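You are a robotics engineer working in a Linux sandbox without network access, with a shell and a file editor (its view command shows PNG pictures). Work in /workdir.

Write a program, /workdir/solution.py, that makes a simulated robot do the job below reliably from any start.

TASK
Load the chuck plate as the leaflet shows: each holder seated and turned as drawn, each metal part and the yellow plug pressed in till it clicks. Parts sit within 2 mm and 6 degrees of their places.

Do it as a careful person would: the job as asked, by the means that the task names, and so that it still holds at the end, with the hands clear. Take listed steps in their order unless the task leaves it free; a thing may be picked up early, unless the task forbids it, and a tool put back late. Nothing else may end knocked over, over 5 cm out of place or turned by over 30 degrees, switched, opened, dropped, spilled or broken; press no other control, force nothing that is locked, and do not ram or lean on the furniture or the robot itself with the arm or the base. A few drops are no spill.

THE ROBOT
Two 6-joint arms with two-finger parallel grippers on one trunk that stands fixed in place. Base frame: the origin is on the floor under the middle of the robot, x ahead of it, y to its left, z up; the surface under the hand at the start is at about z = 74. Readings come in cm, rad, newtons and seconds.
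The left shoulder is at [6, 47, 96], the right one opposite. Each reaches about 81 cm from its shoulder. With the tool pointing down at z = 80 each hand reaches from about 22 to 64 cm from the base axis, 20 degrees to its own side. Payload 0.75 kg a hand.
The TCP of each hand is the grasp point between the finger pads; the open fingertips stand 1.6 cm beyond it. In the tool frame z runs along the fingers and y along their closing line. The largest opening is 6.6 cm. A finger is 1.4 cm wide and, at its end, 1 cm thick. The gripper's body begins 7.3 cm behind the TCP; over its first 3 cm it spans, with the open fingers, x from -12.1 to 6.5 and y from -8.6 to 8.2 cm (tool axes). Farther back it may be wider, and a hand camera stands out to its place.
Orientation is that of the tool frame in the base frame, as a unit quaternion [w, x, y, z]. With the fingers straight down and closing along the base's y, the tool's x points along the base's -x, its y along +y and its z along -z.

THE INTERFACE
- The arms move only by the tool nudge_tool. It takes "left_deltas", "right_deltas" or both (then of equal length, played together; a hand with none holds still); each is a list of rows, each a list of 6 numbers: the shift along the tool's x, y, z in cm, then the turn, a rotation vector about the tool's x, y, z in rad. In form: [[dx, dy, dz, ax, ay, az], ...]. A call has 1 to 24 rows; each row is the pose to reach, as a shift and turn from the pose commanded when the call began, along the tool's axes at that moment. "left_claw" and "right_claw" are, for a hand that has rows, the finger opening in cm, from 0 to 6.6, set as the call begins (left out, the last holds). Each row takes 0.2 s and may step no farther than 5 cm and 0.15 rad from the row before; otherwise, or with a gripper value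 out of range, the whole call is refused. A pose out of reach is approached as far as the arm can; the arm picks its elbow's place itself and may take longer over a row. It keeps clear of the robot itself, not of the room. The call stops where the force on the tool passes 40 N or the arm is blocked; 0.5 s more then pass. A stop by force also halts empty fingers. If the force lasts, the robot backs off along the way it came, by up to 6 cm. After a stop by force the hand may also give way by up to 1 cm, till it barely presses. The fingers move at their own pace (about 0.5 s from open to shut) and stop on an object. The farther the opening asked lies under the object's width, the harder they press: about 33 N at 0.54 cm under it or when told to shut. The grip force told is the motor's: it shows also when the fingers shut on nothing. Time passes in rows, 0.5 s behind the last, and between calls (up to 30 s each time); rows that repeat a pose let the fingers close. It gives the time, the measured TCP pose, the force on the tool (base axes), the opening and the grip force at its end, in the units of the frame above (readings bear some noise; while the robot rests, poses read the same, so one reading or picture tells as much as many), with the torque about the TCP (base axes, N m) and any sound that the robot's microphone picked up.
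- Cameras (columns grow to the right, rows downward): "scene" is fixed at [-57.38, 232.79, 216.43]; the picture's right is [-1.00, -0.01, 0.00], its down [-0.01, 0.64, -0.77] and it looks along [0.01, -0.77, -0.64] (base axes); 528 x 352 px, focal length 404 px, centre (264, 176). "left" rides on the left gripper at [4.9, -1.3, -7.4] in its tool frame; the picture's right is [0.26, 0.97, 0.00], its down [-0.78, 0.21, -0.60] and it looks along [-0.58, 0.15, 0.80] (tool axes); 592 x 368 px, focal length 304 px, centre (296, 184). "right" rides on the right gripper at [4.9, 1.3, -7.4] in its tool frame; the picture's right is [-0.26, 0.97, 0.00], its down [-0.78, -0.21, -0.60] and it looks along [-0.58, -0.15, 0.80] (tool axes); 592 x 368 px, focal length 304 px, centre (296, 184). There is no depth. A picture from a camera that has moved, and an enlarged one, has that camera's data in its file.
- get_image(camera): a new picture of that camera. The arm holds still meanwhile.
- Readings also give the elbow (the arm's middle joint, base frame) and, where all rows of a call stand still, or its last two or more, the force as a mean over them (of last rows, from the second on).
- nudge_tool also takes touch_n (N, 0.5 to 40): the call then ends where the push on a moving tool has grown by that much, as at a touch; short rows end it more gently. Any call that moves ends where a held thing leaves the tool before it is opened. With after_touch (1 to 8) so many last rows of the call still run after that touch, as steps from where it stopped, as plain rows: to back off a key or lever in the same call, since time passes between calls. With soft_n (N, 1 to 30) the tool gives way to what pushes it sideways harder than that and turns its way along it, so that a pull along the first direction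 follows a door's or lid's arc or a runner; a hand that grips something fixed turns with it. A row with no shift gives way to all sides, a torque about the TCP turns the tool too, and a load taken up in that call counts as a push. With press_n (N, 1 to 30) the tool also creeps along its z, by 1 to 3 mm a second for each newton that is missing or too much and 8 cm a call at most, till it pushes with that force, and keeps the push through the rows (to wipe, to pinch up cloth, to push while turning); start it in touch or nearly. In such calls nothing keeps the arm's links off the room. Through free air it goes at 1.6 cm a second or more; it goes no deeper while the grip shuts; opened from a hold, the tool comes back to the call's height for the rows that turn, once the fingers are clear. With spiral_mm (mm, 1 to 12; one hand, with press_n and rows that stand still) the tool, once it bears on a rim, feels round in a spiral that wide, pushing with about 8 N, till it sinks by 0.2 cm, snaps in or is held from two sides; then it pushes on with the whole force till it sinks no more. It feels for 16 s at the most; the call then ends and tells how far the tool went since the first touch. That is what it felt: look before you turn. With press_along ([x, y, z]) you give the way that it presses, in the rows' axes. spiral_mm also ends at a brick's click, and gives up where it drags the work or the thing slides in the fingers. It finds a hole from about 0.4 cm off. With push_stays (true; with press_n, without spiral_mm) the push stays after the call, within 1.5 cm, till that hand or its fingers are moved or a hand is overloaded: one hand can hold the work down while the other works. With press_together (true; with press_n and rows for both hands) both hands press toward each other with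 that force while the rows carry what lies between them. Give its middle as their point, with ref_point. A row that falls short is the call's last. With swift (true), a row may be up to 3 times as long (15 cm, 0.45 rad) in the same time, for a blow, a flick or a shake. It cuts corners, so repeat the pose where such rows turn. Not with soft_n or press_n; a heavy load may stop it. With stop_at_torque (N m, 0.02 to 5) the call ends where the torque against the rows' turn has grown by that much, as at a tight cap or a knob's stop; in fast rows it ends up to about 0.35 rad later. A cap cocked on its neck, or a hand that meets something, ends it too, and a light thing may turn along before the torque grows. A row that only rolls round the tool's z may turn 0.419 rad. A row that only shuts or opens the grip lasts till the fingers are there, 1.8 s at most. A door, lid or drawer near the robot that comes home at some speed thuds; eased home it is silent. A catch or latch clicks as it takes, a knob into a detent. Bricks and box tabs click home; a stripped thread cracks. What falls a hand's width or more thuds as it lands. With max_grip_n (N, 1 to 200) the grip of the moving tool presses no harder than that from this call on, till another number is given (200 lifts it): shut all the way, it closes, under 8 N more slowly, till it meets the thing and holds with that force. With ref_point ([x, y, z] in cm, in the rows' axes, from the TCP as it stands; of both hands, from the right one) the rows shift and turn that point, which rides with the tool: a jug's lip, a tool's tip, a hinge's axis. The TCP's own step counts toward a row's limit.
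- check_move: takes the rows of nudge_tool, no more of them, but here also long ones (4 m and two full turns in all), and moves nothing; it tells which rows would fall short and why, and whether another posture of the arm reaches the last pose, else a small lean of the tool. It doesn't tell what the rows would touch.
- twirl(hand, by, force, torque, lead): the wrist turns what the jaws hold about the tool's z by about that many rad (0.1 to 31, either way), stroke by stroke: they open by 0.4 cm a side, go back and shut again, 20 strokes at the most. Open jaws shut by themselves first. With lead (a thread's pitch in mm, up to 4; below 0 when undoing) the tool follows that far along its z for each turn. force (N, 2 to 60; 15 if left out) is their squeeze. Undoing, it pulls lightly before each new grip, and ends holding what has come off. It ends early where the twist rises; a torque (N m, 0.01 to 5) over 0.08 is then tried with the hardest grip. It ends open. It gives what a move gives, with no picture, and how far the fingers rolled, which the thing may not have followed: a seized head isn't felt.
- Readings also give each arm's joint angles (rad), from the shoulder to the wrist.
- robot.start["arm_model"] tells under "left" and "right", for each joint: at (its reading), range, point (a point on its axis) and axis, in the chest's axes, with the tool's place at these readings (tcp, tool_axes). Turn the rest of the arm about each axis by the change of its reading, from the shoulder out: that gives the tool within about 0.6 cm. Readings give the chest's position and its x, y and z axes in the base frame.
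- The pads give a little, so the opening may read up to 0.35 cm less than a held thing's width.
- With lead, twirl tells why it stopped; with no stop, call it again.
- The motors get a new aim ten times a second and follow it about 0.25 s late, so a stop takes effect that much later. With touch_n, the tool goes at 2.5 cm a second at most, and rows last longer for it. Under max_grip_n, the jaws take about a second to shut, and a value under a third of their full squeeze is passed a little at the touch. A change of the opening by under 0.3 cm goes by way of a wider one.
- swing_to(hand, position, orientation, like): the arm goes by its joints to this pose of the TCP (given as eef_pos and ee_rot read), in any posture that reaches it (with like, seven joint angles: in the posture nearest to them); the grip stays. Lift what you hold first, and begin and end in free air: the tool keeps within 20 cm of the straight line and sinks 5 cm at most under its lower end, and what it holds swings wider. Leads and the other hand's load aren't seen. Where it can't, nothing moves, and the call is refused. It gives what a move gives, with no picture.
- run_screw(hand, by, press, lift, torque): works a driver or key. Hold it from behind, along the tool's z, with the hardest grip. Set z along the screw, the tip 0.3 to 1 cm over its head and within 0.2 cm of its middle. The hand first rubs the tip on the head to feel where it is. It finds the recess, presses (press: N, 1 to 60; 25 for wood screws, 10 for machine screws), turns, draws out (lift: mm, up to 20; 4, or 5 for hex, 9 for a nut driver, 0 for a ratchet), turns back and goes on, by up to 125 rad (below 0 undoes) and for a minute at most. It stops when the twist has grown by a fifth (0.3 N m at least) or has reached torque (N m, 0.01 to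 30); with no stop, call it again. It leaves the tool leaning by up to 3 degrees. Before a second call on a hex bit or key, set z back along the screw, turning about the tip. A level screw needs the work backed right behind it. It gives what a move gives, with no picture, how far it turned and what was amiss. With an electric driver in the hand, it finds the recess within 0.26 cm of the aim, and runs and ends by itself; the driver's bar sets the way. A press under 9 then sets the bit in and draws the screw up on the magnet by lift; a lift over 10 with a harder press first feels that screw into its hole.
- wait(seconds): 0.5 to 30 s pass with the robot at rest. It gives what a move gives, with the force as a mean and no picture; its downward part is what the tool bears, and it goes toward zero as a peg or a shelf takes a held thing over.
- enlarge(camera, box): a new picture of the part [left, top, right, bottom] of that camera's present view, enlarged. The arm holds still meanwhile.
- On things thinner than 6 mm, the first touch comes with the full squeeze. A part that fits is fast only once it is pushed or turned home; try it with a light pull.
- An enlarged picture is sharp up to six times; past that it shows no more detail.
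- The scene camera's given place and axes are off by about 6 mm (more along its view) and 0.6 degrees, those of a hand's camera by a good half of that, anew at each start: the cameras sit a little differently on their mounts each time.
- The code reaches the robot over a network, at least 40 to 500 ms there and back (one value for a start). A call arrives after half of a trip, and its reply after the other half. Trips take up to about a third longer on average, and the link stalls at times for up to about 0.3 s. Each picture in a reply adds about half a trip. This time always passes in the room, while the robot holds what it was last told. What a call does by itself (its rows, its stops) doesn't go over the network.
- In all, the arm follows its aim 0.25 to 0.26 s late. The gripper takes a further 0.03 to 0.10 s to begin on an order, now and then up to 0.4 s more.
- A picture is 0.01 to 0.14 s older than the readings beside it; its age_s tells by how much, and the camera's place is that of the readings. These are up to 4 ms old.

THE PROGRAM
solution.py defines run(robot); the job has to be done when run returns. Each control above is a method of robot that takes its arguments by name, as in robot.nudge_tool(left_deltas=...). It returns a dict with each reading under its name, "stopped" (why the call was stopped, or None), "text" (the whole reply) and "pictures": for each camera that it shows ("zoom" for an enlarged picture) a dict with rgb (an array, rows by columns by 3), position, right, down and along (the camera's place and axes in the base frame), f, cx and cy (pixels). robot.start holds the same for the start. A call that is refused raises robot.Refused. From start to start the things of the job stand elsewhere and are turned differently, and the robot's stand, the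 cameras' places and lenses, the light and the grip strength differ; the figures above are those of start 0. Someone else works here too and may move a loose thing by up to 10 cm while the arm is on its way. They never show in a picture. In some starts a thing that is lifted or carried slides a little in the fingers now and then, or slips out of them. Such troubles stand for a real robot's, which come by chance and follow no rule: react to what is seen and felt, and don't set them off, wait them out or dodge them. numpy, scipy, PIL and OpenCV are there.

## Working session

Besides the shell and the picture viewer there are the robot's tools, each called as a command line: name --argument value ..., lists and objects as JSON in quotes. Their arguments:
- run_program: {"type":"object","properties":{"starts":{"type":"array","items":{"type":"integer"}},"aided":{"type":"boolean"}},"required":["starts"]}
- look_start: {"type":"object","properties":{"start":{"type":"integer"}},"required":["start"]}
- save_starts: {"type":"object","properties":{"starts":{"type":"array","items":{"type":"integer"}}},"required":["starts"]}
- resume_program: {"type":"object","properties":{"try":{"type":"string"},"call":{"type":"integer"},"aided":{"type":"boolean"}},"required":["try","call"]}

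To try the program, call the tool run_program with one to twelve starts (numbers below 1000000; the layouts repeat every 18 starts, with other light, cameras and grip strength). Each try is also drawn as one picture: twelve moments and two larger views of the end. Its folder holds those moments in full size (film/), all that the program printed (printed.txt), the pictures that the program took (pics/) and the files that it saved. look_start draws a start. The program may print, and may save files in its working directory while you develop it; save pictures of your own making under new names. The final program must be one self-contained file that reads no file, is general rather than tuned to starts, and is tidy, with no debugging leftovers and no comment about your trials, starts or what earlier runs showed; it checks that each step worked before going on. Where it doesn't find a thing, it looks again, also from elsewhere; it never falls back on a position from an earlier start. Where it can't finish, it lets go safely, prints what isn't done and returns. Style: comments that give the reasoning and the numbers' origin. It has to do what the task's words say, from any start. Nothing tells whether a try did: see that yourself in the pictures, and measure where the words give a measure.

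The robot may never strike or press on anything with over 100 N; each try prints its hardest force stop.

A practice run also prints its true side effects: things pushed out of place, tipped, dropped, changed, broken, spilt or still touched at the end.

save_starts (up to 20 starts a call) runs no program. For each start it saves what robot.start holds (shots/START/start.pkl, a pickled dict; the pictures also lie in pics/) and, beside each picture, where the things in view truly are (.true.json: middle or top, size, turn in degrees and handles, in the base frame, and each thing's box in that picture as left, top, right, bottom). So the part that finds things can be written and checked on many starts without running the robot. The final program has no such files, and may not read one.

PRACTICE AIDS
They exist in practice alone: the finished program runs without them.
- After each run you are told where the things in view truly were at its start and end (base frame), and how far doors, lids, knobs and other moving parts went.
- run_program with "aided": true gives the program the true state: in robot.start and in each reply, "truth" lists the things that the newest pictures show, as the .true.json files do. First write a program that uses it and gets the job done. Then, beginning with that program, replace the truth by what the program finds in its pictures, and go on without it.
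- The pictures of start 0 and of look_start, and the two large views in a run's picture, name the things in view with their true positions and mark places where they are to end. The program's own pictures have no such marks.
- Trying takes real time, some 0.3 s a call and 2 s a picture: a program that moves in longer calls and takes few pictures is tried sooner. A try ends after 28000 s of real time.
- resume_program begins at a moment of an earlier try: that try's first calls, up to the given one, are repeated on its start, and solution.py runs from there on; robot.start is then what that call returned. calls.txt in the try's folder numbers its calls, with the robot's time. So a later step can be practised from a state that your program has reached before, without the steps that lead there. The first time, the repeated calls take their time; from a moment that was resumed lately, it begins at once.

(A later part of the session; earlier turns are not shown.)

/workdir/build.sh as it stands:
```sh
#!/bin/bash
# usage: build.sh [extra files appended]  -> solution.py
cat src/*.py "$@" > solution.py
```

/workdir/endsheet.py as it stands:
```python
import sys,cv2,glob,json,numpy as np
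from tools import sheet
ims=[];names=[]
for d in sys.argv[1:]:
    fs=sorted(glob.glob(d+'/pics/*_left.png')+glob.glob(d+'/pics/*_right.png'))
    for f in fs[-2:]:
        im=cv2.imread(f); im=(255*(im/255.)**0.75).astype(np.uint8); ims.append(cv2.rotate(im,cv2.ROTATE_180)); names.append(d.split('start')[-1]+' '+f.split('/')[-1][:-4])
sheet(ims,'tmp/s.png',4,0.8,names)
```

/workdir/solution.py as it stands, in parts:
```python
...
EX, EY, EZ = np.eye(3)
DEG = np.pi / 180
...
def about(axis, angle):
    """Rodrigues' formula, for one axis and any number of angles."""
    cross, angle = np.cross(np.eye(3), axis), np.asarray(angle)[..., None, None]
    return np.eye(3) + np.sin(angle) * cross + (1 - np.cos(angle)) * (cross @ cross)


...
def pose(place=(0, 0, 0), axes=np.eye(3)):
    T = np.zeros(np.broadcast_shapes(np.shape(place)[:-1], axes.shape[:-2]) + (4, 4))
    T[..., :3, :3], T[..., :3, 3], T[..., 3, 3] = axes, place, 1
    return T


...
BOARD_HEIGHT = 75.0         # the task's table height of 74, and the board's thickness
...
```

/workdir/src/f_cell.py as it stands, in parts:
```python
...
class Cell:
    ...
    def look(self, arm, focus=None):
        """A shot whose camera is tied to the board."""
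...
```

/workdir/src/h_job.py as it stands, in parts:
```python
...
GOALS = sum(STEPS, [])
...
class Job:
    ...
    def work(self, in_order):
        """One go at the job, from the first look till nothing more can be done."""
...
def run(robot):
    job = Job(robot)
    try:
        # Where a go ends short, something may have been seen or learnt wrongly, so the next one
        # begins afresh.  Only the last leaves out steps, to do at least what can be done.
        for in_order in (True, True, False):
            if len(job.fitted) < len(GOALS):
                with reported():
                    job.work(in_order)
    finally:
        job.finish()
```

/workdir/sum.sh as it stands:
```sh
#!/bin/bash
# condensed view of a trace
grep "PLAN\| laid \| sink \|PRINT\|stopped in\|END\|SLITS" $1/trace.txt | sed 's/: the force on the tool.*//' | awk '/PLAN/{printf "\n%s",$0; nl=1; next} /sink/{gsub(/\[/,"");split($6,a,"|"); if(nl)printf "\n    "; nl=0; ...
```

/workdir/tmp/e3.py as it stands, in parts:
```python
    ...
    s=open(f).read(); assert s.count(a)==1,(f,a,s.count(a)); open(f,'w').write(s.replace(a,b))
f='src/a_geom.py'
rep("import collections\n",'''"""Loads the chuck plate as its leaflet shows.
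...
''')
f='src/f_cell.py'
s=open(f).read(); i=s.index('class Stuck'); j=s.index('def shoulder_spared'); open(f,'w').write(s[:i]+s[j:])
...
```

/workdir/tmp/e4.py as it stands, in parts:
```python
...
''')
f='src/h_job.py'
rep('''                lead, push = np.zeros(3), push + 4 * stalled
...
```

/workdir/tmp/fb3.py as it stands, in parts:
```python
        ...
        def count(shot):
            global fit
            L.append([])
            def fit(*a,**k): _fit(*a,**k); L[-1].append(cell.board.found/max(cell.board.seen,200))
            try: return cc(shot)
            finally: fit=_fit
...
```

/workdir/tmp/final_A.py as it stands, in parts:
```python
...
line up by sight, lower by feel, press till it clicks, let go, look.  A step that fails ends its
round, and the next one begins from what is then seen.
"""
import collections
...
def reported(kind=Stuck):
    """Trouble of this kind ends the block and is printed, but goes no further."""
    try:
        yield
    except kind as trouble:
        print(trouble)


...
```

run_program --starts '[119,120,121,122,123,124,125]'

```text
start 119: the program ran to its end; ended at 842 s after 384 calls; force stops 0; side effects: none; picture: runs/044_start119/film.png
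truly, at the start (base frame, cm): sprung holder middle [45.5, -5.5, 77.8], turned 170.0 degrees; sprung holder middle [59.0, -6.8, 79.0], turned 122.0 degrees; sprung holder middle [55.0, 25.0, 79.0], turned 165.0 degrees; slit block middle [45.8, -21.7, 80.1], turned -9.0 degrees; brass comb middle [61.9, -28.2, 75.3], turned -147.0 degrees; dovetail punch middle [44.1, -33.1, 78.8], turned 88.0 degrees; blanking plug middle [49.5, -10.9, 77.0], turned 103.0 degrees; chuck plate middle [35.7, -5.0, 77.9], turned -90.0 degrees; chuck kit board middle [42.0, -7.0, 76.9], turned -90.0 degrees
truly, at the end (base frame, cm): sprung holder middle [36.4, -0.6, 80.8], turned -90.0 degrees; sprung holder middle [36.4, -18.6, 80.8], turned 180.0 degrees; sprung holder middle [36.4, 8.4, 80.8], turned 180.0 degrees; slit block middle [36.4, 8.4, 88.5], turned 0.0 degrees; brass comb middle [36.4, -0.6, 86.7], turned -90.0 degrees; dovetail punch middle [36.4, -18.6, 87.2], turned 180.0 degrees; blanking plug middle [36.5, -9.6, 80.4], turned -2.0 degrees; blue parts case middle [34.0, -56.0, 74.8], turned -8.0 degrees; red parts case middle [48.0, -55.5, 74.8], turned 7.0 degrees; brown mailer left inner wall middle [38.1, -67.6, 74.1], turned to 0.0 degrees (shut 90.0, open 0.0); brown mailer left wall top middle [38.1, -70.8, 74.1], turned to 0.0 degrees (shut 90.0, open 0.0); brown mailer left outer wall middle [38.1, -74.0, 74.1], turned to -0.0 degrees (shut 90.0, open 0.0); brown mailer left front ear middle [30.1, -75.0, 74.1], turned to -0.0 degrees (shut 90.0, open 0.0)
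truly, parts that move: brown mailer left inner wall turns from 90 (shut) to 0 (open) degrees: 0 at the start, 0 to 0 on the way, 0 at the end; brown mailer left outer wall turns from 90 (shut) to 0 (open) degrees: -0 at the start, -0 to -0 on the way, -0 at the end; brown mailer left wall top turns from 90 (shut) to 0 (open) degrees: 0 at the start, 0 to 0 on the way, 0 at the end; brown mailer left front ear turns from 90 (shut) to 0 (open) degrees: -0 at the start, -0 to -0 on the way, -0 at the end; brown mailer back wall turns from 90 (shut) to 0 (open) degrees: -0 at the start, -0 to -0 on the way, -0 at the end; brown mailer lid turns from 90 (shut) to 0 (open) degrees: -0 at the start, -0 to -0 on the way, -0 at the end; brown mailer front wall turns from 90 (shut) to 0 (open) degrees: -0 at the start, -0 to -0 on the way, -0 at the end; brown mailer left back ear turns from 90 (shut) to 0 (open) degrees: 0 at the start, 0 to 0 on the way, 0 at the end
the holder has slid in the fingers
The chuck plate is loaded.

start 120: the program ran to its end; ended at 874 s after 389 calls; force stops 0; side effects: none; picture: runs/044_start120/film.png
truly, at the start (base frame, cm): sprung holder middle [54.8, 26.4, 79.0], turned 12.0 degrees; sprung holder middle [46.4, 25.0, 79.0], turned 115.0 degrees; sprung holder middle [60.4, 14.0, 79.0], turned 127.0 degrees; slit block middle [43.6, -31.1, 80.1], turned -131.0 degrees; brass comb middle [60.9, -11.5, 75.3], turned -70.0 degrees; dovetail punch middle [52.8, -26.9, 78.8], turned 79.0 degrees; blanking plug middle [34.5, -27.3, 77.0], turned -32.0 degrees; chuck plate middle [35.7, -5.0, 77.9], turned -90.0 degrees; chuck kit board middle [42.0, -7.0, 76.9], turned -90.0 degrees
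truly, at the end (base frame, cm): sprung holder middle [36.5, -0.5, 80.8], turned 90.0 degrees; sprung holder middle [36.5, 8.5, 80.8], turned 0.0 degrees; sprung holder middle [36.5, -18.5, 80.8], turned 0.0 degrees; slit block middle [36.5, 8.5, 88.5], turned 180.0 degrees; brass comb middle [36.5, -0.5, 86.7], turned 90.0 degrees; dovetail punch middle [36.5, -18.5, 87.2], turned 179.0 degrees; blanking plug middle [36.5, -9.5, 80.4], turned -143.0 degrees; blue parts case middle [34.0, -56.0, 74.8], turned -8.0 degrees; red parts case middle [48.0, -55.5, 74.8], turned 7.0 degrees; brown mailer left inner wall middle [38.1, -67.6, 74.1], turned to 0.0 degrees (shut 90.0, open 0.0); brown mailer left wall top middle [38.1, -70.7, 74.1], turned to 0.0 degrees (shut 90.0, open 0.0); brown mailer left outer wall middle [38.1, -74.0, 74.1], turned to -0.0 degrees (shut 90.0, open 0.0); brown mailer left front ear middle [30.1, -75.0, 74.1], turned to -0.0 degrees (shut 90.0, open 0.0)
truly, parts that move: brown mailer left inner wall turns from 90 (shut) to 0 (open) degrees: 0 at the start, 0 to 0 on the way, 0 at the end; brown mailer left wall top turns from 90 (shut) to 0 (open) degrees: 0 at the start, 0 to 0 on the way, 0 at the end; brown mailer left outer wall turns from 90 (shut) to 0 (open) degrees: -0 at the start, -0 to -0 on the way, -0 at the end; brown mailer left front ear turns from 90 (shut) to 0 (open) degrees: -0 at the start, -0 to -0 on the way, -0 at the end; brown mailer left lid wing turns from 90 (shut) to 0 (open) degrees: 0 at the start, 0 to 0 on the way, 0 at the end; brown mailer back wall turns from 90 (shut) to 0 (open) degrees: -0 at the start, -0 to -0 on the way, -0 at the end
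the right arm: stopped in row 11 (right hand): the held thing left the tool; the commanded pose is now the measured one
the brass comb has not gone home
The chuck plate is loaded.

start 121: the program ran to its end; ended at 614 s after 299 calls; force stops 0; side effects: none; picture: runs/044_start121/film.png
truly, at the start (base frame, cm): sprung holder middle [49.5, 20.8, 79.0], turned -47.0 degrees; sprung holder middle [44.6, 2.0, 78.9], turned -180.0 degrees; sprung holder middle [59.4, -9.8, 79.0], turned 73.0 degrees; slit block middle [53.5, -25.7, 80.1], turned -157.0 degrees; brass comb middle [38.0, -31.6, 78.3], turned -103.0 degrees; dovetail punch middle [28.0, -40.5, 78.8], turned -149.0 degrees; blanking plug middle [52.9, -41.3, 77.0], turned 10.0 degrees; chuck plate middle [35.7, -10.0, 77.9], turned -90.0 degrees; chuck kit board middle [42.0, -12.0, 76.9], turned -90.0 degrees; blue parts case middle [34.0, -61.0, 74.8], turned -8.0 degrees; red parts case middle [48.0, -60.5, 74.8], turned 7.0 degrees
truly, at the end (base frame, cm): sprung holder middle [36.5, 3.5, 80.8], turned 0.0 degrees; sprung holder middle [36.5, -5.5, 80.8], turned -90.0 degrees; sprung holder middle [36.5, -23.5, 80.8], turned 179.0 degrees; slit block middle [36.5, 3.5, 88.5], turned 180.0 degrees; brass comb middle [36.5, -5.5, 86.7], turned -90.0 degrees; dovetail punch middle [36.5, -23.5, 87.2], turned 179.0 degrees; blanking plug middle [36.5, -14.5, 80.4], turned -47.0 degrees; blue parts case middle [34.0, -61.0, 74.8], turned -8.0 degrees; red parts case middle [48.0, -60.5, 74.8], turned 7.0 degrees; brown mailer left inner wall middle [38.1, -72.6, 74.1], turned to 0.0 degrees (shut 90.0, open 0.0)
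truly, parts that move: brown mailer left inner wall turns from 90 (shut) to 0 (open) degrees: 0 at the start, 0 to 0 on the way, 0 at the end; brown mailer left wall top turns from 90 (shut) to 0 (open) degrees: 0 at the start, 0 to 0 on the way, 0 at the end; brown mailer left outer wall turns from 90 (shut) to 0 (open) degrees: -0 at the start, -0 to -0 on the way, -0 at the end; brown mailer left front ear turns from 90 (shut) to 0 (open) degrees: -0 at the start, -0 to -0 on the way, -0 at the end; brown mailer left back ear turns from 90 (shut) to 0 (open) degrees: 0 at the start, 0 to 0 on the way, 0 at the end; brown mailer left lid wing turns from 90 (shut) to 0 (open) degrees: 0 at the start, 0 to 0 on the way, 0 at the end
the holder slipped out of the fingers
The chuck plate is loaded.

start 122: the program ran to its end; ended at 846 s after 382 calls; force stops 0; side effects: none; picture: runs/044_start122/film.png
truly, at the start (base frame, cm): sprung holder middle [57.9, 24.4, 79.0], turned 81.0 degrees; sprung holder middle [63.0, 7.4, 76.8], turned 96.0 degrees; sprung holder middle [51.4, -9.8, 80.0], turned -75.0 degrees; slit block middle [50.3, -32.9, 80.1], turned -97.0 degrees; brass comb middle [62.1, -12.0, 75.3], turned 26.0 degrees; dovetail punch middle [51.3, -25.5, 78.8], turned -152.0 degrees; blanking plug middle [58.1, -28.9, 76.0], turned -74.0 degrees; chuck plate middle [35.7, -5.0, 77.9], turned -90.0 degrees; chuck kit board middle [42.0, -7.0, 76.9], turned -90.0 degrees
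truly, at the end (base frame, cm): sprung holder middle [36.5, 8.5, 80.8], turned 0.0 degrees; sprung holder middle [36.5, -0.5, 80.8], turned 91.0 degrees; sprung holder middle [36.5, -18.5, 80.8], turned 0.0 degrees; slit block middle [36.5, 8.5, 88.5], turned 0.0 degrees; brass comb middle [36.5, -0.5, 86.7], turned 91.0 degrees; dovetail punch middle [36.5, -18.5, 87.2], turned 180.0 degrees; blanking plug middle [36.5, -9.5, 80.4], turned 44.0 degrees; blue parts case middle [34.0, -56.0, 74.8], turned -8.0 degrees; red parts case middle [48.0, -55.5, 74.8], turned 7.0 degrees; brown mailer left inner wall middle [38.1, -67.6, 74.1], turned to 0.0 degrees (shut 90.0, open 0.0); brown mailer left wall top middle [38.1, -70.7, 74.1], turned to 0.0 degrees (shut 90.0, open 0.0); brown mailer left outer wall middle [38.1, -74.0, 74.1], turned to -0.0 degrees (shut 90.0, open 0.0); brown mailer left front ear middle [30.1, -75.0, 74.1], turned to -0.0 degrees (shut 90.0, open 0.0)
truly, parts that move: brown mailer left inner wall turns from 90 (shut) to 0 (open) degrees: 0 at the start, 0 to 0 on the way, 0 at the end; brown mailer left wall top turns from 90 (shut) to 0 (open) degrees: 0 at the start, 0 to 0 on the way, 0 at the end; brown mailer left outer wall turns from 90 (shut) to 0 (open) degrees: -0 at the start, -0 to -0 on the way, -0 at the end; brown mailer left front ear turns from 90 (shut) to 0 (open) degrees: -0 at the start, -0 to -0 on the way, -0 at the end; brown mailer left back ear turns from 90 (shut) to 0 (open) degrees: 0 at the start, 0 to 0 on the way, 0 at the end; brown mailer left lid wing turns from 90 (shut) to 0 (open) degrees: 0 at the start, 0 to 0 on the way, 0 at the end
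The chuck plate is loaded.

start 123: the program ran to its end; ended at 654 s after 288 calls; force stops 0; side effects: none; picture: runs/044_start123/film.png
truly, at the start (base frame, cm): sprung holder middle [53.1, 32.1, 79.0], turned 90.0 degrees; sprung holder middle [58.5, -1.7, 79.0], turned 148.0 degrees; sprung holder middle [35.5, -22.9, 80.0], turned -78.0 degrees; slit block middle [32.1, -35.0, 79.1], turned 8.0 degrees; brass comb middle [44.7, -29.3, 78.3], turned -145.0 degrees; dovetail punch middle [46.7, -14.1, 78.8], turned 5.0 degrees; blanking plug middle [44.3, -22.1, 77.0], turned 100.0 degrees; chuck plate middle [35.7, 0.0, 77.9], turned -90.0 degrees; chuck kit board middle [42.0, -2.0, 76.9], turned -90.0 degrees; blue parts case middle [34.0, -51.0, 74.8], turned -8.0 degrees; red parts case middle [48.0, -50.5, 74.8], turned 7.0 degrees; brown mailer left inner wall middle [38.1, -62.6, 74.1], turned to 0.0 degrees (shut 90.0, open 0.0)
truly, at the end (base frame, cm): sprung holder middle [36.5, 13.5, 80.8], turned 0.0 degrees; sprung holder middle [36.5, 4.5, 80.8], turned 90.0 degrees; sprung holder middle [36.5, -13.5, 80.8], turned 0.0 degrees; slit block middle [36.5, 13.5, 88.5], turned 0.0 degrees; brass comb middle [36.5, 4.5, 86.7], turned 90.0 degrees; dovetail punch middle [36.5, -13.5, 87.2], turned 180.0 degrees; blanking plug middle [36.5, -4.5, 80.4], turned -76.0 degrees; blue parts case middle [34.0, -51.0, 74.8], turned -8.0 degrees; red parts case middle [48.0, -50.5, 74.8], turned 7.0 degrees; brown mailer left inner wall middle [38.1, -62.6, 74.1], turned to 0.0 degrees (shut 90.0, open 0.0); brown mailer left wall top middle [38.1, -65.8, 74.1], turned to 0.0 degrees (shut 90.0, open 0.0); brown mailer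 left outer wall middle [38.1, -69.0, 74.1], turned to -0.0 degrees (shut 90.0, open 0.0); brown mailer left front ear middle [30.1, -70.0, 74.1], turned to -0.0 degrees (shut 90.0, open 0.0); brown mailer left back ear middle [46.1, -70.0, 74.1], turned to 0.0 degrees (shut 90.0, open 0.0)
truly, parts that move: brown mailer left inner wall turns from 90 (shut) to 0 (open) degrees: 0 at the start, 0 to 0 on the way, 0 at the end; brown mailer left wall top turns from 90 (shut) to 0 (open) degrees: 0 at the start, 0 to 0 on the way, 0 at the end; brown mailer left outer wall turns from 90 (shut) to 0 (open) degrees: -0 at the start, -0 to -0 on the way, -0 at the end; brown mailer left back ear turns from 90 (shut) to 0 (open) degrees: 0 at the start, 0 to 0 on the way, 0 at the end; brown mailer left front ear turns from 90 (shut) to 0 (open) degrees: -0 at the start, -0 to -0 on the way, -0 at the end; brown mailer left lid wing turns from 90 (shut) to 0 (open) degrees: 0 at the start, 0 to 0 on the way, 0 at the end; brown mailer front wall turns from 90 (shut) to 0 (open) degrees: -0 at the start, -0 to -0 on the way, -0 at the end; brown mailer back wall turns from 90 (shut) to 0 (open) degrees: -0 at the start, -0 to -0 on the way, -0 at the end
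the brass comb has slid in the fingers
The chuck plate is loaded.

start 124: the program ran to its end; ended at 1047 s after 457 calls; force stops 0; side effects: none; picture: runs/044_start124/film.png
truly, at the start (base frame, cm): sprung holder middle [63.9, 4.4, 76.8], turned 88.0 degrees; sprung holder middle [64.3, -4.6, 76.5], turned 135.0 degrees; sprung holder middle [53.0, 20.3, 79.0], turned -12.0 degrees; slit block middle [50.4, -38.6, 80.1], turned 93.0 degrees; brass comb middle [61.6, -14.8, 75.3], turned -35.0 degrees; dovetail punch middle [43.5, -36.5, 78.8], turned -126.0 degrees; blanking plug middle [48.1, -20.8, 77.0], turned -102.0 degrees; chuck plate middle [35.7, -10.0, 77.9], turned -90.0 degrees; chuck kit board middle [42.0, -12.0, 76.9], turned -90.0 degrees
truly, at the end (base frame, cm): sprung holder middle [36.5, -5.5, 80.8], turned -90.0 degrees; sprung holder middle [36.6, -23.5, 80.8], turned -180.0 degrees; sprung holder middle [36.5, 3.5, 80.8], turned 0.0 degrees; slit block middle [36.5, 3.5, 88.5], turned 0.0 degrees; brass comb middle [36.5, -5.5, 86.7], turned 91.0 degrees; dovetail punch middle [36.6, -23.5, 87.2], turned 0.0 degrees; blanking plug middle [36.5, -14.5, 80.4], turned 164.0 degrees; blue parts case middle [34.0, -61.0, 74.8], turned -8.0 degrees; red parts case middle [48.0, -60.5, 74.8], turned 7.0 degrees; brown mailer left inner wall middle [38.1, -72.6, 74.1], turned to 0.0 degrees (shut 90.0, open 0.0)
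truly, parts that move: brown mailer left inner wall turns from 90 (shut) to 0 (open) degrees: 0 at the start, 0 to 0 on the way, 0 at the end; brown mailer left lid wing turns from 90 (shut) to 0 (open) degrees: 0 at the start, 0 to 0 on the way, 0 at the end; brown mailer front wall turns from 90 (shut) to 0 (open) degrees: -0 at the start, -0 to -0 on the way, -0 at the end; brown mailer back wall turns from 90 (shut) to 0 (open) degrees: -0 at the start, -0 to -0 on the way, -0 at the end; brown mailer left outer wall turns from 90 (shut) to 0 (open) degrees: -0 at the start, -0 to -0 on the way, -0 at the end; brown mailer left back ear turns from 90 (shut) to 0 (open) degrees: 0 at the start, 0 to 0 on the way, 0 at the end; brown mailer left wall top turns from 90 (shut) to 0 (open) degrees: 0 at the start, 0 to 0 on the way, 0 at the end
The chuck plate is loaded.

start 125: the program ran to its end; ended at 715 s after 335 calls; force stops 0; side effects: none; picture: runs/044_start125/film.png
truly, at the start (base frame, cm): sprung holder middle [51.0, 26.9, 79.0], turned 118.0 degrees; sprung holder middle [45.7, 1.2, 77.8], turned -15.0 degrees; sprung holder middle [59.1, 17.2, 79.0], turned -75.0 degrees; slit block middle [56.7, -31.9, 80.1], turned -87.0 degrees; brass comb middle [45.6, -13.4, 78.3], turned -123.0 degrees; dovetail punch middle [28.5, -36.0, 78.8], turned -106.0 degrees; brown mailer left outer wall middle [38.1, -74.0, 74.1], turned to -0.0 degrees (shut 90.0, open 0.0); brown mailer left back ear middle [46.1, -75.0, 74.1], turned to 0.0 degrees (shut 90.0, open 0.0); brown mailer left wall top middle [38.1, -70.8, 74.1], turned to 0.0 degrees (shut 90.0, open 0.0); brown mailer middle [38.1, -86.0, 74.1], turned -90.0 degrees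; brown mailer back wall middle [46.3, -86.0, 74.1], turned to -0.0 degrees (shut 90.0, open 0.0); brown mailer left inner wall middle [38.1, -67.6, 74.1], turned to 0.0 degrees (shut 90.0, open 0.0); brown mailer left lid wing middle [54.3, -75.9, 74.1], turned to 0.0 degrees (shut 90.0, open 0.0); brown mailer lid middle [54.2, -86.0, 74.1], turned to -0.0 degrees (shut 90.0, open 0.0); brown mailer right back ear middle [46.1, -97.0, 74.1], turned to 0.0 degrees (shut 90.0, open 0.0); brown mailer right outer wall middle [38.1, -98.0, 74.1], turned to -0.0 degrees (shut 90.0, open 0.0)
truly, at the end (base frame, cm): sprung holder middle [36.5, 8.5, 80.8], turned 180.0 degrees; sprung holder middle [36.5, -18.5, 80.8], turned 180.0 degrees; sprung holder middle [36.5, -0.5, 80.8], turned -90.0 degrees; slit block middle [36.5, 8.5, 88.5], turned 0.0 degrees; brass comb middle [36.5, -0.5, 86.7], turned -90.0 degrees; dovetail punch middle [36.5, -18.5, 87.2], turned 180.0 degrees; blanking plug middle [36.5, -9.5, 80.4], turned 99.0 degrees; blue parts case middle [34.0, -56.0, 74.8], turned -8.0 degrees; red parts case middle [48.0, -55.5, 74.8], turned 7.0 degrees; brown mailer left inner wall middle [38.1, -67.6, 74.1], turned to 0.0 degrees (shut 90.0, open 0.0); brown mailer left wall top middle [38.1, -70.8, 74.1], turned to 0.0 degrees (shut 90.0, open 0.0); brown mailer left outer wall middle [38.1, -74.0, 74.1], turned to -0.0 degrees (shut 90.0, open 0.0); brown mailer left front ear middle [30.1, -75.0, 74.1], turned to -0.0 degrees (shut 90.0, open 0.0)
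truly, parts that move: brown mailer left outer wall turns from 90 (shut) to 0 (open) degrees: -0 at the start, -0 to -0 on the way, -0 at the end; brown mailer left back ear turns from 90 (shut) to 0 (open) degrees: 0 at the start, 0 to 0 on the way, 0 at the end; brown mailer left wall top turns from 90 (shut) to 0 (open) degrees: 0 at the start, 0 to 0 on the way, 0 at the end; brown mailer back wall turns from 90 (shut) to 0 (open) degrees: -0 at the start, -0 to -0 on the way, -0 at the end; brown mailer left inner wall turns from 90 (shut) to 0 (open) degrees: 0 at the start, 0 to 0 on the way, 0 at the end; brown mailer left lid wing turns from 90 (shut) to 0 (open) degrees: 0 at the start, 0 to 0 on the way, 0 at the end; brown mailer lid turns from 90 (shut) to 0 (open) degrees: -0 at the start, -0 to -0 on the way, -0 at the end; brown mailer right back ear turns from 90 (shut) to 0 (open) degrees: 0 at the start, 0 to 0 on the way, 0 at the end
the brass comb has slid in the fingers
out of the right arm's reach
The chuck plate is loaded.
```

```bash
cd /workdir; python endsheet.py runs/044_* ; grep -hE "CHUCKS|END" runs/044_*/trace.txt | cut -c1-40 | tr '\n' ';'; echo; ./sum.sh runs/044_start120 | grep -A8 -B2 "left the tool" | cut -c1-200; grep -B14 -A8 "PRINT the brass comb has slid" runs/044_start125/trace.txt | cut -c1-170; sort -k3 -n -r tmp/mon.txt | head -2
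```

```text
#3 CHUCKS 0.95 [-0.00 0.00 -0.00|-0.0 -0;#384 END cpu 170 MB 404;#4 CHUCKS 0.89 [-0.00 0.00 0.00|-0.0 -0.;#389 END cpu 181 MB 382;#3 CHUCKS 0.91 [-0.00 0.00 -0.00|-0.0 -0;#299 END cpu 161 MB 376;#4 CHUCKS 0.86 [-0.00 0.01 -0.00|-0.0 -0;#382 END cpu 168 MB 363;#3 CHUCKS 0.88 [-0.00 0.00 -0.00|-0.0 -0;#288 END cpu 148 MB 351;#4 CHUCKS 0.81 [-0.00 0.01 -0.00|-0.0 -0;#457 END cpu 254 MB 380;#4 CHUCKS 0.90 [0.00 -0.00 0.00|0.0 0.0 ;#335 END cpu 151 MB 375;
    0:4.7 0:4.3 0:3.9 0:3.5 0:3.1 0:2.5 0:2.1 0:1.7 0:1.3 0:0.9 0:0.6 0:0.2 0:0.2 4:0.2 8:0.1 
#189 PLAN comb 51.7 [r4.9 DRAG[-0.7  0.   1.7] 20>20 b0.81>0.79 e0.69>0.73@27,-16L; r4.9 20>70 b1.11>0.87 e0.88>1.87@1,4]
   #199   TEXT stopped in row 11 (right hand): the held thing left the tool; the commanded pose is now the measured one
   #199 PRINT the right arm: stopped in row 11 (right hand): the held thing left the tool; the commanded pose is now the measured one
   #203 PRINT the brass comb has not gone home
#203 PLAN comb 68.1 [r4.9 DRAG[-0.7  0.   2. ] 25>25 b0.81>0.75 e0.65>1.15@30,-30L; r4.9 20>20 b1.09>1.01 e0.97>1.01@15,-14L; r4.9 10>10 b0.97>1.05 e1.30>1.09@27,-30L; r4.9 30>60 b1.00>0.87 e1.42>1.82
#218 PLAN comb 36.6 [r4.9 DRAG[-0.7  0.   0.5] 17>17 b0.76>0.69 e1.04>1.41@25,-36L; r4.9 0>0 b1.05>0.97 e0.98>1.26@12,-11L; r4.9 30>60 b1.01>0.87 e0.99>1.82@1,4]
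#230 PLAN comb 28.5 [r4.9 1>0 b1.05>0.97 e0.97>1.26@12,-11L; r4.9 30>60 b1.01>0.87 e0.99>1.82@1,4]
#239 PLAN comb 24.7 [r4.9 HELD[-0.5  0.   0.9] 5>1 b1.06>0.97 e0.76>1.26@12,-11L; r4.9 30>60 b1.01>0.87 e0.99>1.82@1,4]
   #252 laid -0.01
#256 PLAN comb 16.1 [r4.9 30>60 b1.01>0.87 e1.01>1.82@1,4]
    0:2.5 0:2.0 0:1.5 0:0.9 0:0.7 0:0.3 0:0.2 4:0.1 8:0.1 
#179 refit slit block False 1.00 0.00 [0.00 0.00 0.00|0.0 0.0 0.0]
#180    mv r 8 t417 q [0.64 1.44 0.93] off [0.12 0.03 0.10|0.3 -0.4 -0.1] F [-12.  -0.   3.] b0.65 w 6.56 
#181 reg right 0.81 126.27 [-0.04 -0.01 -0.12|-0.0 0.1 0.0]
#181 refit brass comb True 0.92 47.37 [-0.01 0.04 -0.04|1.0 -0.0 -0.4]
#182    mv r 6 t419 q [0.69 1.44 0.87] off [0.06 -0.06 0.06|-0.2 -0.3 0.2] F [4. 0. 4.] b0.66 w 6.56 
#183    mv r 1 t421 q [0.69 1.44 0.88] off [0.02 0.00 0.06|-0.0 0.1 0.1] F [-13.   1.   2.] b0.66 w 4.88 [0. 0. 0.]
#184    mv r 14 t424 q [0.59 1.39 1.02] off [0.11 0.20 0.25|0.4 -0.4 0.2] F [  6.  -1. -13.] b0.92 w 4.88 
#185 refit brass comb True 0.96 53.35 [0.04 0.01 0.01|0.2 0.3 -0.3]
#185 reg right 0.81 160.93 [-0.01 -0.05 0.03|0.2 -0.1 -0.1]
#185 route right 2
#186    mv r 21 t430 q [0.4  1.02 1.59] off [0.01 0.09 0.15|0.3 -0.2 -0.2] F [  4.  -1. -12.] b0.86 w 4.88 
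#187    mv r 9 t432 q [0.66 1.03 1.34] off [-0.15 -0.14 -0.46|-0.8 0.4 0.2] F [-16.  -1.  -6.] b0.98 w 4.88 
#188 refit brass comb True 0.99 52.36 [0.00 -0.06 -0.45|-1.1 -0.2 0.1]
#188 reg right 0.91 184.74 [0.02 -0.16 0.04|0.2 -0.1 -0.3]
#188 PRINT the brass comb has slid in the fingers
#188 PLAN comb 5.4 [r4.9 HELD[0.  0.  1.1] 9>11 b0.98>0.99 e1.03>1.14@1,4]
#189 refit brass comb True 0.99 52.56 [0.00 0.00 0.00|0.0 -0.0 -0.0]
#189 reg right 0.89 186.08 [-0.04 -0.03 -0.01|0.1 -0.1 -0.0]
#190    mv r 5 t435 q [0.66 1.07 1.27] off [0.14 0.04 0.18|0.3 -0.3 -0.1] F [14.  0. -2.] b0.99 w 4.88 
#191 refit brass comb True 0.98 52.76 [-0.00 0.00 -0.00|0.0 0.1 -0.0]
#191 reg right 0.90 191.39 [-0.07 -0.00 -0.01|-0.0 -0.0 -0.0]
#191 hover err [0.09 0.05 0.18|0.2 -0.2 -0.1]
#192    mv r 4 t437 q [0.66 1.08 1.26] off [0.05 0.09 0.00|0.3 0.1 -0.2] F [ 0. -0. -1.] b0.99 w 4.88 [0. 0. 0.]
00:16:30 used 1750 load 6.93 rss 250 250 248 248 248 247 241 19 15 14 14 14 14 14 
00:16:25 used 1750 load 6.92 rss 250 250 248 248 248 247 241 19 15 14 14 14 14 14 
```

View /workdir/tmp/s.png

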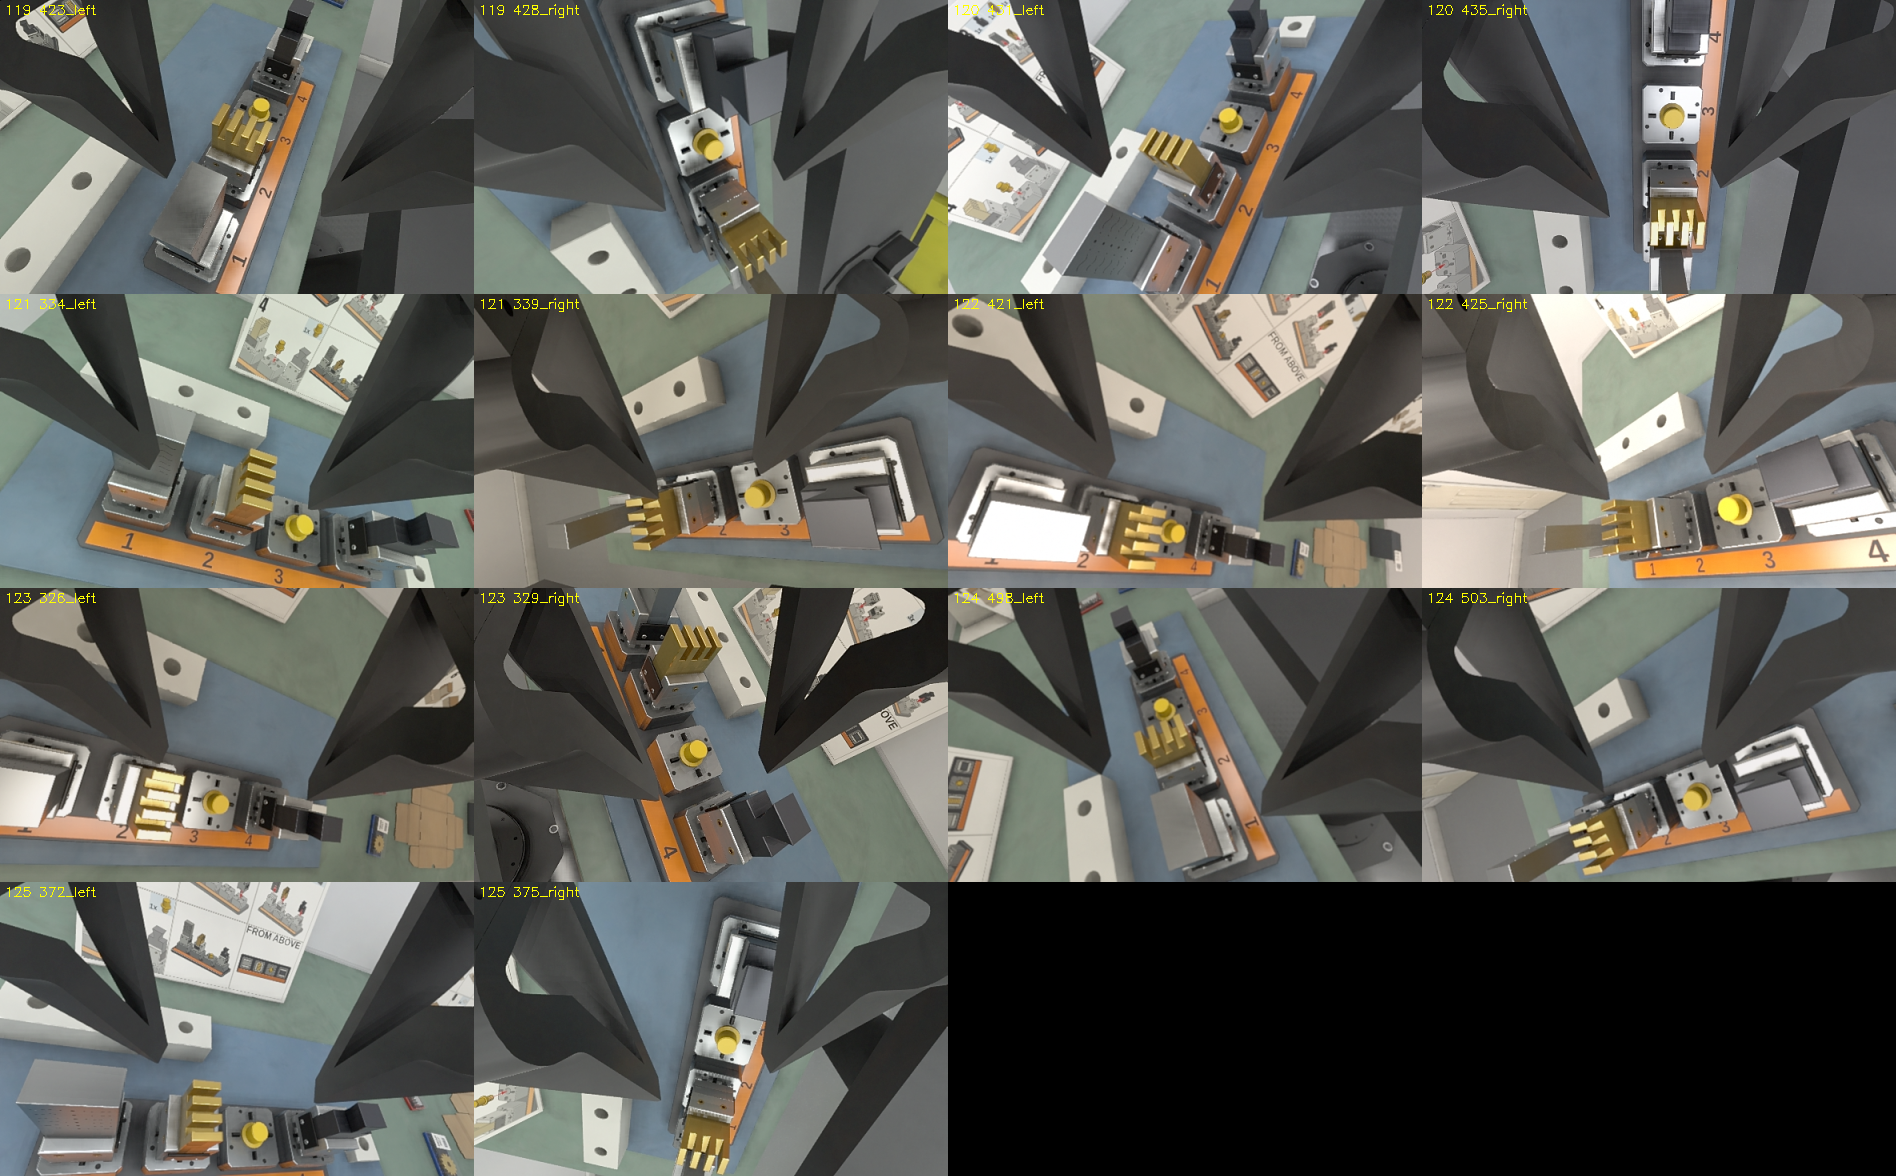

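```bash
cd /workdir && grep -h SLITS runs/044_*/trace.txt; grep -B12 -A10 "PRINT out of the right" runs/044_start125/trace.txt | cut -c1-190
```

```text
#37 SLITS [ 0.21 26.96] calls 0 z -1.0>1.0
#38 SLITS [67.16  0.41] calls 0 z 1.0>1.0
#37 SLITS [17.28  0.02] calls 0 z 1.0>1.0
#39 SLITS [19.95  0.04] calls 0 z 1.0>1.0
#41 SLITS [ 0.08 92.14] calls 6 z -1.0>1.0
#37 SLITS [24.79  0.37] calls 0 z 1.0>1.0
#39 SLITS [92.42  0.77] calls 0 z 1.0>1.0
#278 refit brass comb False 1.00 0.00 [0.00 0.00 0.00|0.0 0.0 0.0]
#278 refit dovetail punch False 1.00 0.00 [0.00 0.00 0.00|0.0 0.0 0.0]
#278 refit holder False 1.00 0.00 [0.00 0.00 0.00|0.0 0.0 0.0]
#278 refit holder False 1.00 0.00 [0.00 0.00 0.00|0.0 0.0 0.0]
#278 refit holder False 1.00 0.00 [0.00 0.00 0.00|0.0 0.0 0.0]
#278 refit slit block False 1.00 0.00 [0.00 0.00 0.00|0.0 0.0 0.0]
#279    mv r 16 t601 q [1.16 0.44 1.57] off [-0.12 -0.04 -0.15|-0.3 0.1 0.1] F [-13.   0.   3.] b0.80 w 4.43 
#280 reg right 0.81 67.37 [-0.02 0.01 0.02|0.0 -0.0 -0.0]
#280 refit plug True 0.85 27.51 [-0.03 0.00 -0.08|0.1 0.3 0.0]
#281    mv r 8 t604 q [1.18 0.49 1.51] off [-0.09 -0.03 -0.29|-0.1 0.1 0.1] F [9. 1. 2.] b0.80 w 4.43 
#282    mv r 4 t605 q [1.19 0.45 1.52] off [0.12 0.08 0.25|0.2 -0.2 0.2] F [-8.  0.  3.] b0.80 w 4.43 
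#283    mv r 1 t606 q [1.18 0.46 1.52] off [0.10 0.05 0.27|0.1 -0.2 0.2] F [10.  0.  1.] b0.80 w 2.04 [0. 0. 0.]
#283 PRINT out of the right arm's reach
#283 PLAN plug 4.5 [r2.2 HELD[ 0.  -0.1  1.8] 1>0 b0.81>0.75 e0.46>0.98@18,-14]
#283 route right 1
#284    mv r 16 t612 q [1.08 0.63 1.45] off [0.07 0.15 0.25|0.4 -0.4 0.1] F [25.  1. -3.] b0.79 w 2.04 
#285    mv r 16 t616 q [0.98 0.8  1.38] off [0.09 -0.07 0.16|0.1 -0.3 -0.3] F [27.  1. -4.] b0.77 w 2.04 
#286    mv r 16 t619 q [0.88 0.96 1.32] off [0.03 -0.00 0.16|0.1 0.0 -0.0] F [ 7.  0. -5.] b0.75 w 2.04 
#287 refit plug True 0.77 17.33 [0.10 0.04 -0.11|-0.1 -0.6 -0.0]
#287 UNREG right 0.97 13.85 [0.00 0.00 0.00|0.0 0.0 0.0]
#288    mv r 6 t622 q [0.92 0.97 1.28] off [-0.05 0.00 -0.18|-0.0 0.2 0.2] F [0. 0. 4.] b0.75 w 2.04 
#289 refit plug True 0.75 16.89 [-0.01 -0.01 0.03|-0.3 -0.1 0.0]
#289 UNREG right 1.00 9.02 [0.00 0.00 0.00|0.0 0.0 0.0]
```

```bash
cd /workdir && python - <<'E'
def sub(path,old,new):
    s=open(path).read(); assert s.count(old)==1,(path,s.count(old),old[:60]); open(path,'w').write(s.replace(old,new))
sub('src/h_job.py','''            if len(job.fitted) < len(GOALS):
                with reported():
                    job.work(in_order)
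''','''            if len(job.fitted) < len(GOALS):
                with reported((Stuck, robot.Refused, np.linalg.LinAlgError)):
                    job.work(in_order)
''')
sub('src/a_geom.py','''round, and the next one begins from what is then seen.
''','''round, and the next one begins from what is then seen.  If the rounds lead no further, all is
looked at afresh.
''')
E
./build.sh && cp solution.py tmp/final_B.py && awk 'length>100{print FILENAME": "FNR}' solution.py; python -m pyflakes solution.py 2>&1 | head; wc -l solution.py; grep -nE "#.*(\bstarts?\b|\bruns?\b|trial|tried|tries|earlier|debug|TODO)" solution.py | cut -c1-150; grep -nE "open\(|pickle|truth|imwrite|time\." solution.py; diff tmp/final_A.py solution.py | grep -c '^[<>]'; sed -n '/    def forget(self)/,/    def survey/p' solution.py; sed -n '/    def free_hands/,$p' solution.py
```

```text
python3.13: No module named pyflakes
2428 solution.py
112:# the scale.  Where the things stand is found anew in every run.
463:# The arms.  Link lengths and joint ranges are those of robot.start["arm_model"]; the third of
781:# their edges are sharp.  A search tries many poses against maps of edges; a fit then draws the
985:        # Among poses that do about equally well, the one nearer to the start is preferred.
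1941:            # The least costs from the start to each site and grasp, and from each to a goal.
154
    def forget(self):
        """Drops all that has been learnt and found, except for what stands in the chucks."""
        for arm in self.arms:
            arm.unlearn()
        self.leaflet, self.surveyed, self.lost_at = None, False, None
        self.things = [thing for thing in self.things for top in CHUCKS.values()
                       if norm((thing.pose[:3, 3] - top)[:2]) < 2]

    def board_guesses(self, shot):
        """The likeliest poses of the board, out of one at every cm and every 3 degrees.  The
        tolerance of 5 pixels takes up these steps and the camera's tilt.
        """
        shape, shifts = self.board.shape, grid(range(25, 56), range(-35, 36), [0])
        some = shape.showing(np.array([-3.0, 0, 45]))
        some = RANDOM.choice(some, 200, p=shape.lengths[some] / shape.lengths[some].sum())
        guesses, edge_map = [], shot.edge_map(5)
        for axes in about(EZ, np.arange(0, 360, 3) * DEG):
            merits = shot.evidence(edge_map, shape.points[some] @ axes.T,
                                   shape.tangents[some] @ axes.T, shifts).mean(0)
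            guesses.append((merits.max(), pose(shifts[merits.argmax()], axes)))
        return [guess for _, guess in sorted(guesses, key=lambda pair: -pair[0])[:4]]

    def count_chucks(self, shot):
        """A view that is a chuck or two off fits most edges too.  So the camera is tried at each
        such place and left at the best; tells what share of the edges is found from there.
        """
        def share(camera):
            shot.pose = camera
            fit([shot], [self.board], {shot: doubt(0.3, 0.5)}, screens_of(self.things))
            return self.board.found / max(self.board.seen, 200)     # a glimpse cannot win

        return share(max(pose(np.outer(np.arange(-2, 3), PITCH * EY)) @ shot.pose, key=share))

    def find_board(self):
        """Begins afresh: looks down on the table from several places until the board is found."""
        # Only a blurred picture keeps a right fit under 0.8; the bar is lowered with each look.
        for enough, (arm, y) in zip(np.linspace(0.8, 0.6, 6), self.lookouts):
            self.travel(self.other(arm), PARKED)
            tool = arm.base @ pose([27, y, 110], about(EY, np.pi + 5 * DEG))
            self.travel(arm, arm.posture_for(tool))
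            self.forget()
            shot, base = self.shoot(arm), arm.guess
            shot.others = []
            for guess in self.board_guesses(shot):
                arm.guess = inverse(guess) @ base
                shot.pose, shot.covariance = arm.camera()
                if self.locate(shot, least=150) and self.count_chucks(shot) > enough:
                    # The camera's place is read far better than its tilt, which misled the guess.
                    arm.guess = pose((shot.pose - arm.camera()[0])[:3, 3] * [1, 1, 0]) @ arm.guess
                    self.teach(arm, shot)
                    return shot
            arm.guess = base
        raise Stuck('the board with the chuck plate was not found')

    def survey(self, points, shots, arms, distances=(28, 42), **options):
    def free_hands(self):
        for arm in self.cell.arms:
            if arm.load:
                self.put_down(arm)

    def work(self, in_order):
        """One go at the job, from the first look till nothing more can be done."""
        cell, self.banned, self.setbacks = self.cell, [], collections.Counter()
        self.free_hands()
        self.take_stock([cell.find_board()])
        for _ in range(MOST_ROUNDS):
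            plan = None
            try:
                self.free_hands()
                if not cell.surveyed:
                    self.take_stock()
                self.note_fitted()
                plan = self.next_plan(in_order)
                if plan:
                    self.carry_out(plan)
                elif self.inspect():
                    return
            except Stuck as trouble:
                print(trouble)
                self.setbacks[plan and plan.thing.kind] += 1

    def finish(self):
        """Lets go of any load, takes the hands out of the way and tells what is not done."""
        with reported():
            self.free_hands()
        for arm in self.cell.arms:
            with reported():
                self.cell.travel(arm, PARKED)
        undone = [f'the {goal.kind.name} at chuck {goal.chuck}'
                  for goal in GOALS if goal not in self.fitted]
        print('Not done: ' + ', '.join(undone) if undone else 'The chuck plate is loaded.')


def run(robot):
    job = Job(robot)
    try:
        # Where a go ends short, something may have been seen or learnt wrongly, so the next one
        # begins afresh.  Only the last leaves out steps, to do at least what can be done.
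        for in_order in (True, True, False):
            if len(job.fitted) < len(GOALS):
                with reported((Stuck, robot.Refused, np.linalg.LinAlgError)):
                    job.work(in_order)
    finally:
        job.finish()
```

```bash
cd /workdir && python - <<'E'
def sub(path,old,new):
    s=open(path).read(); assert s.count(old)==1,(path,s.count(old),old[:60]); open(path,'w').write(s.replace(old,new))
sub('src/f_cell.py','''            shot.others = []
''','''            shot.others = []                        # the other arm's place is not known yet
''')
sub('src/f_cell.py','''            tool = arm.base @ pose([27, y, 110], about(EY, np.pi + 5 * DEG))
''','''            # From 35 cm over the table, the picture is wider than the board is long.
            tool = arm.base @ pose([27, y, BOARD_HEIGHT + 35], about(EY, np.pi + 5 * DEG))
''')
sub('src/f_cell.py','''        # Only a blurred picture keeps a right fit under 0.8; the bar is lowered with each look.
''','''        # A right fit finds over 0.8 unless the picture is blurred, so the bar falls with each look.
''')
E
./build.sh && cp solution.py tmp/final_B.py && awk 'length>100{print FILENAME": "FNR}' solution.py; python -c "
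import ast;ast.parse(open('solution.py').read())"; python dev/fb2.py 1 runs/039_start111 runs/044_start124; md5sum solution.py
```

```text
039_start111 1:0 0.92/0.79 (36.0,-3.9) 4s
044_start124 1:0 0.81/0.68 (35.1,-9.6) 3s
1e625b7def03c5ea2085c97c04d6f30d  solution.py
```

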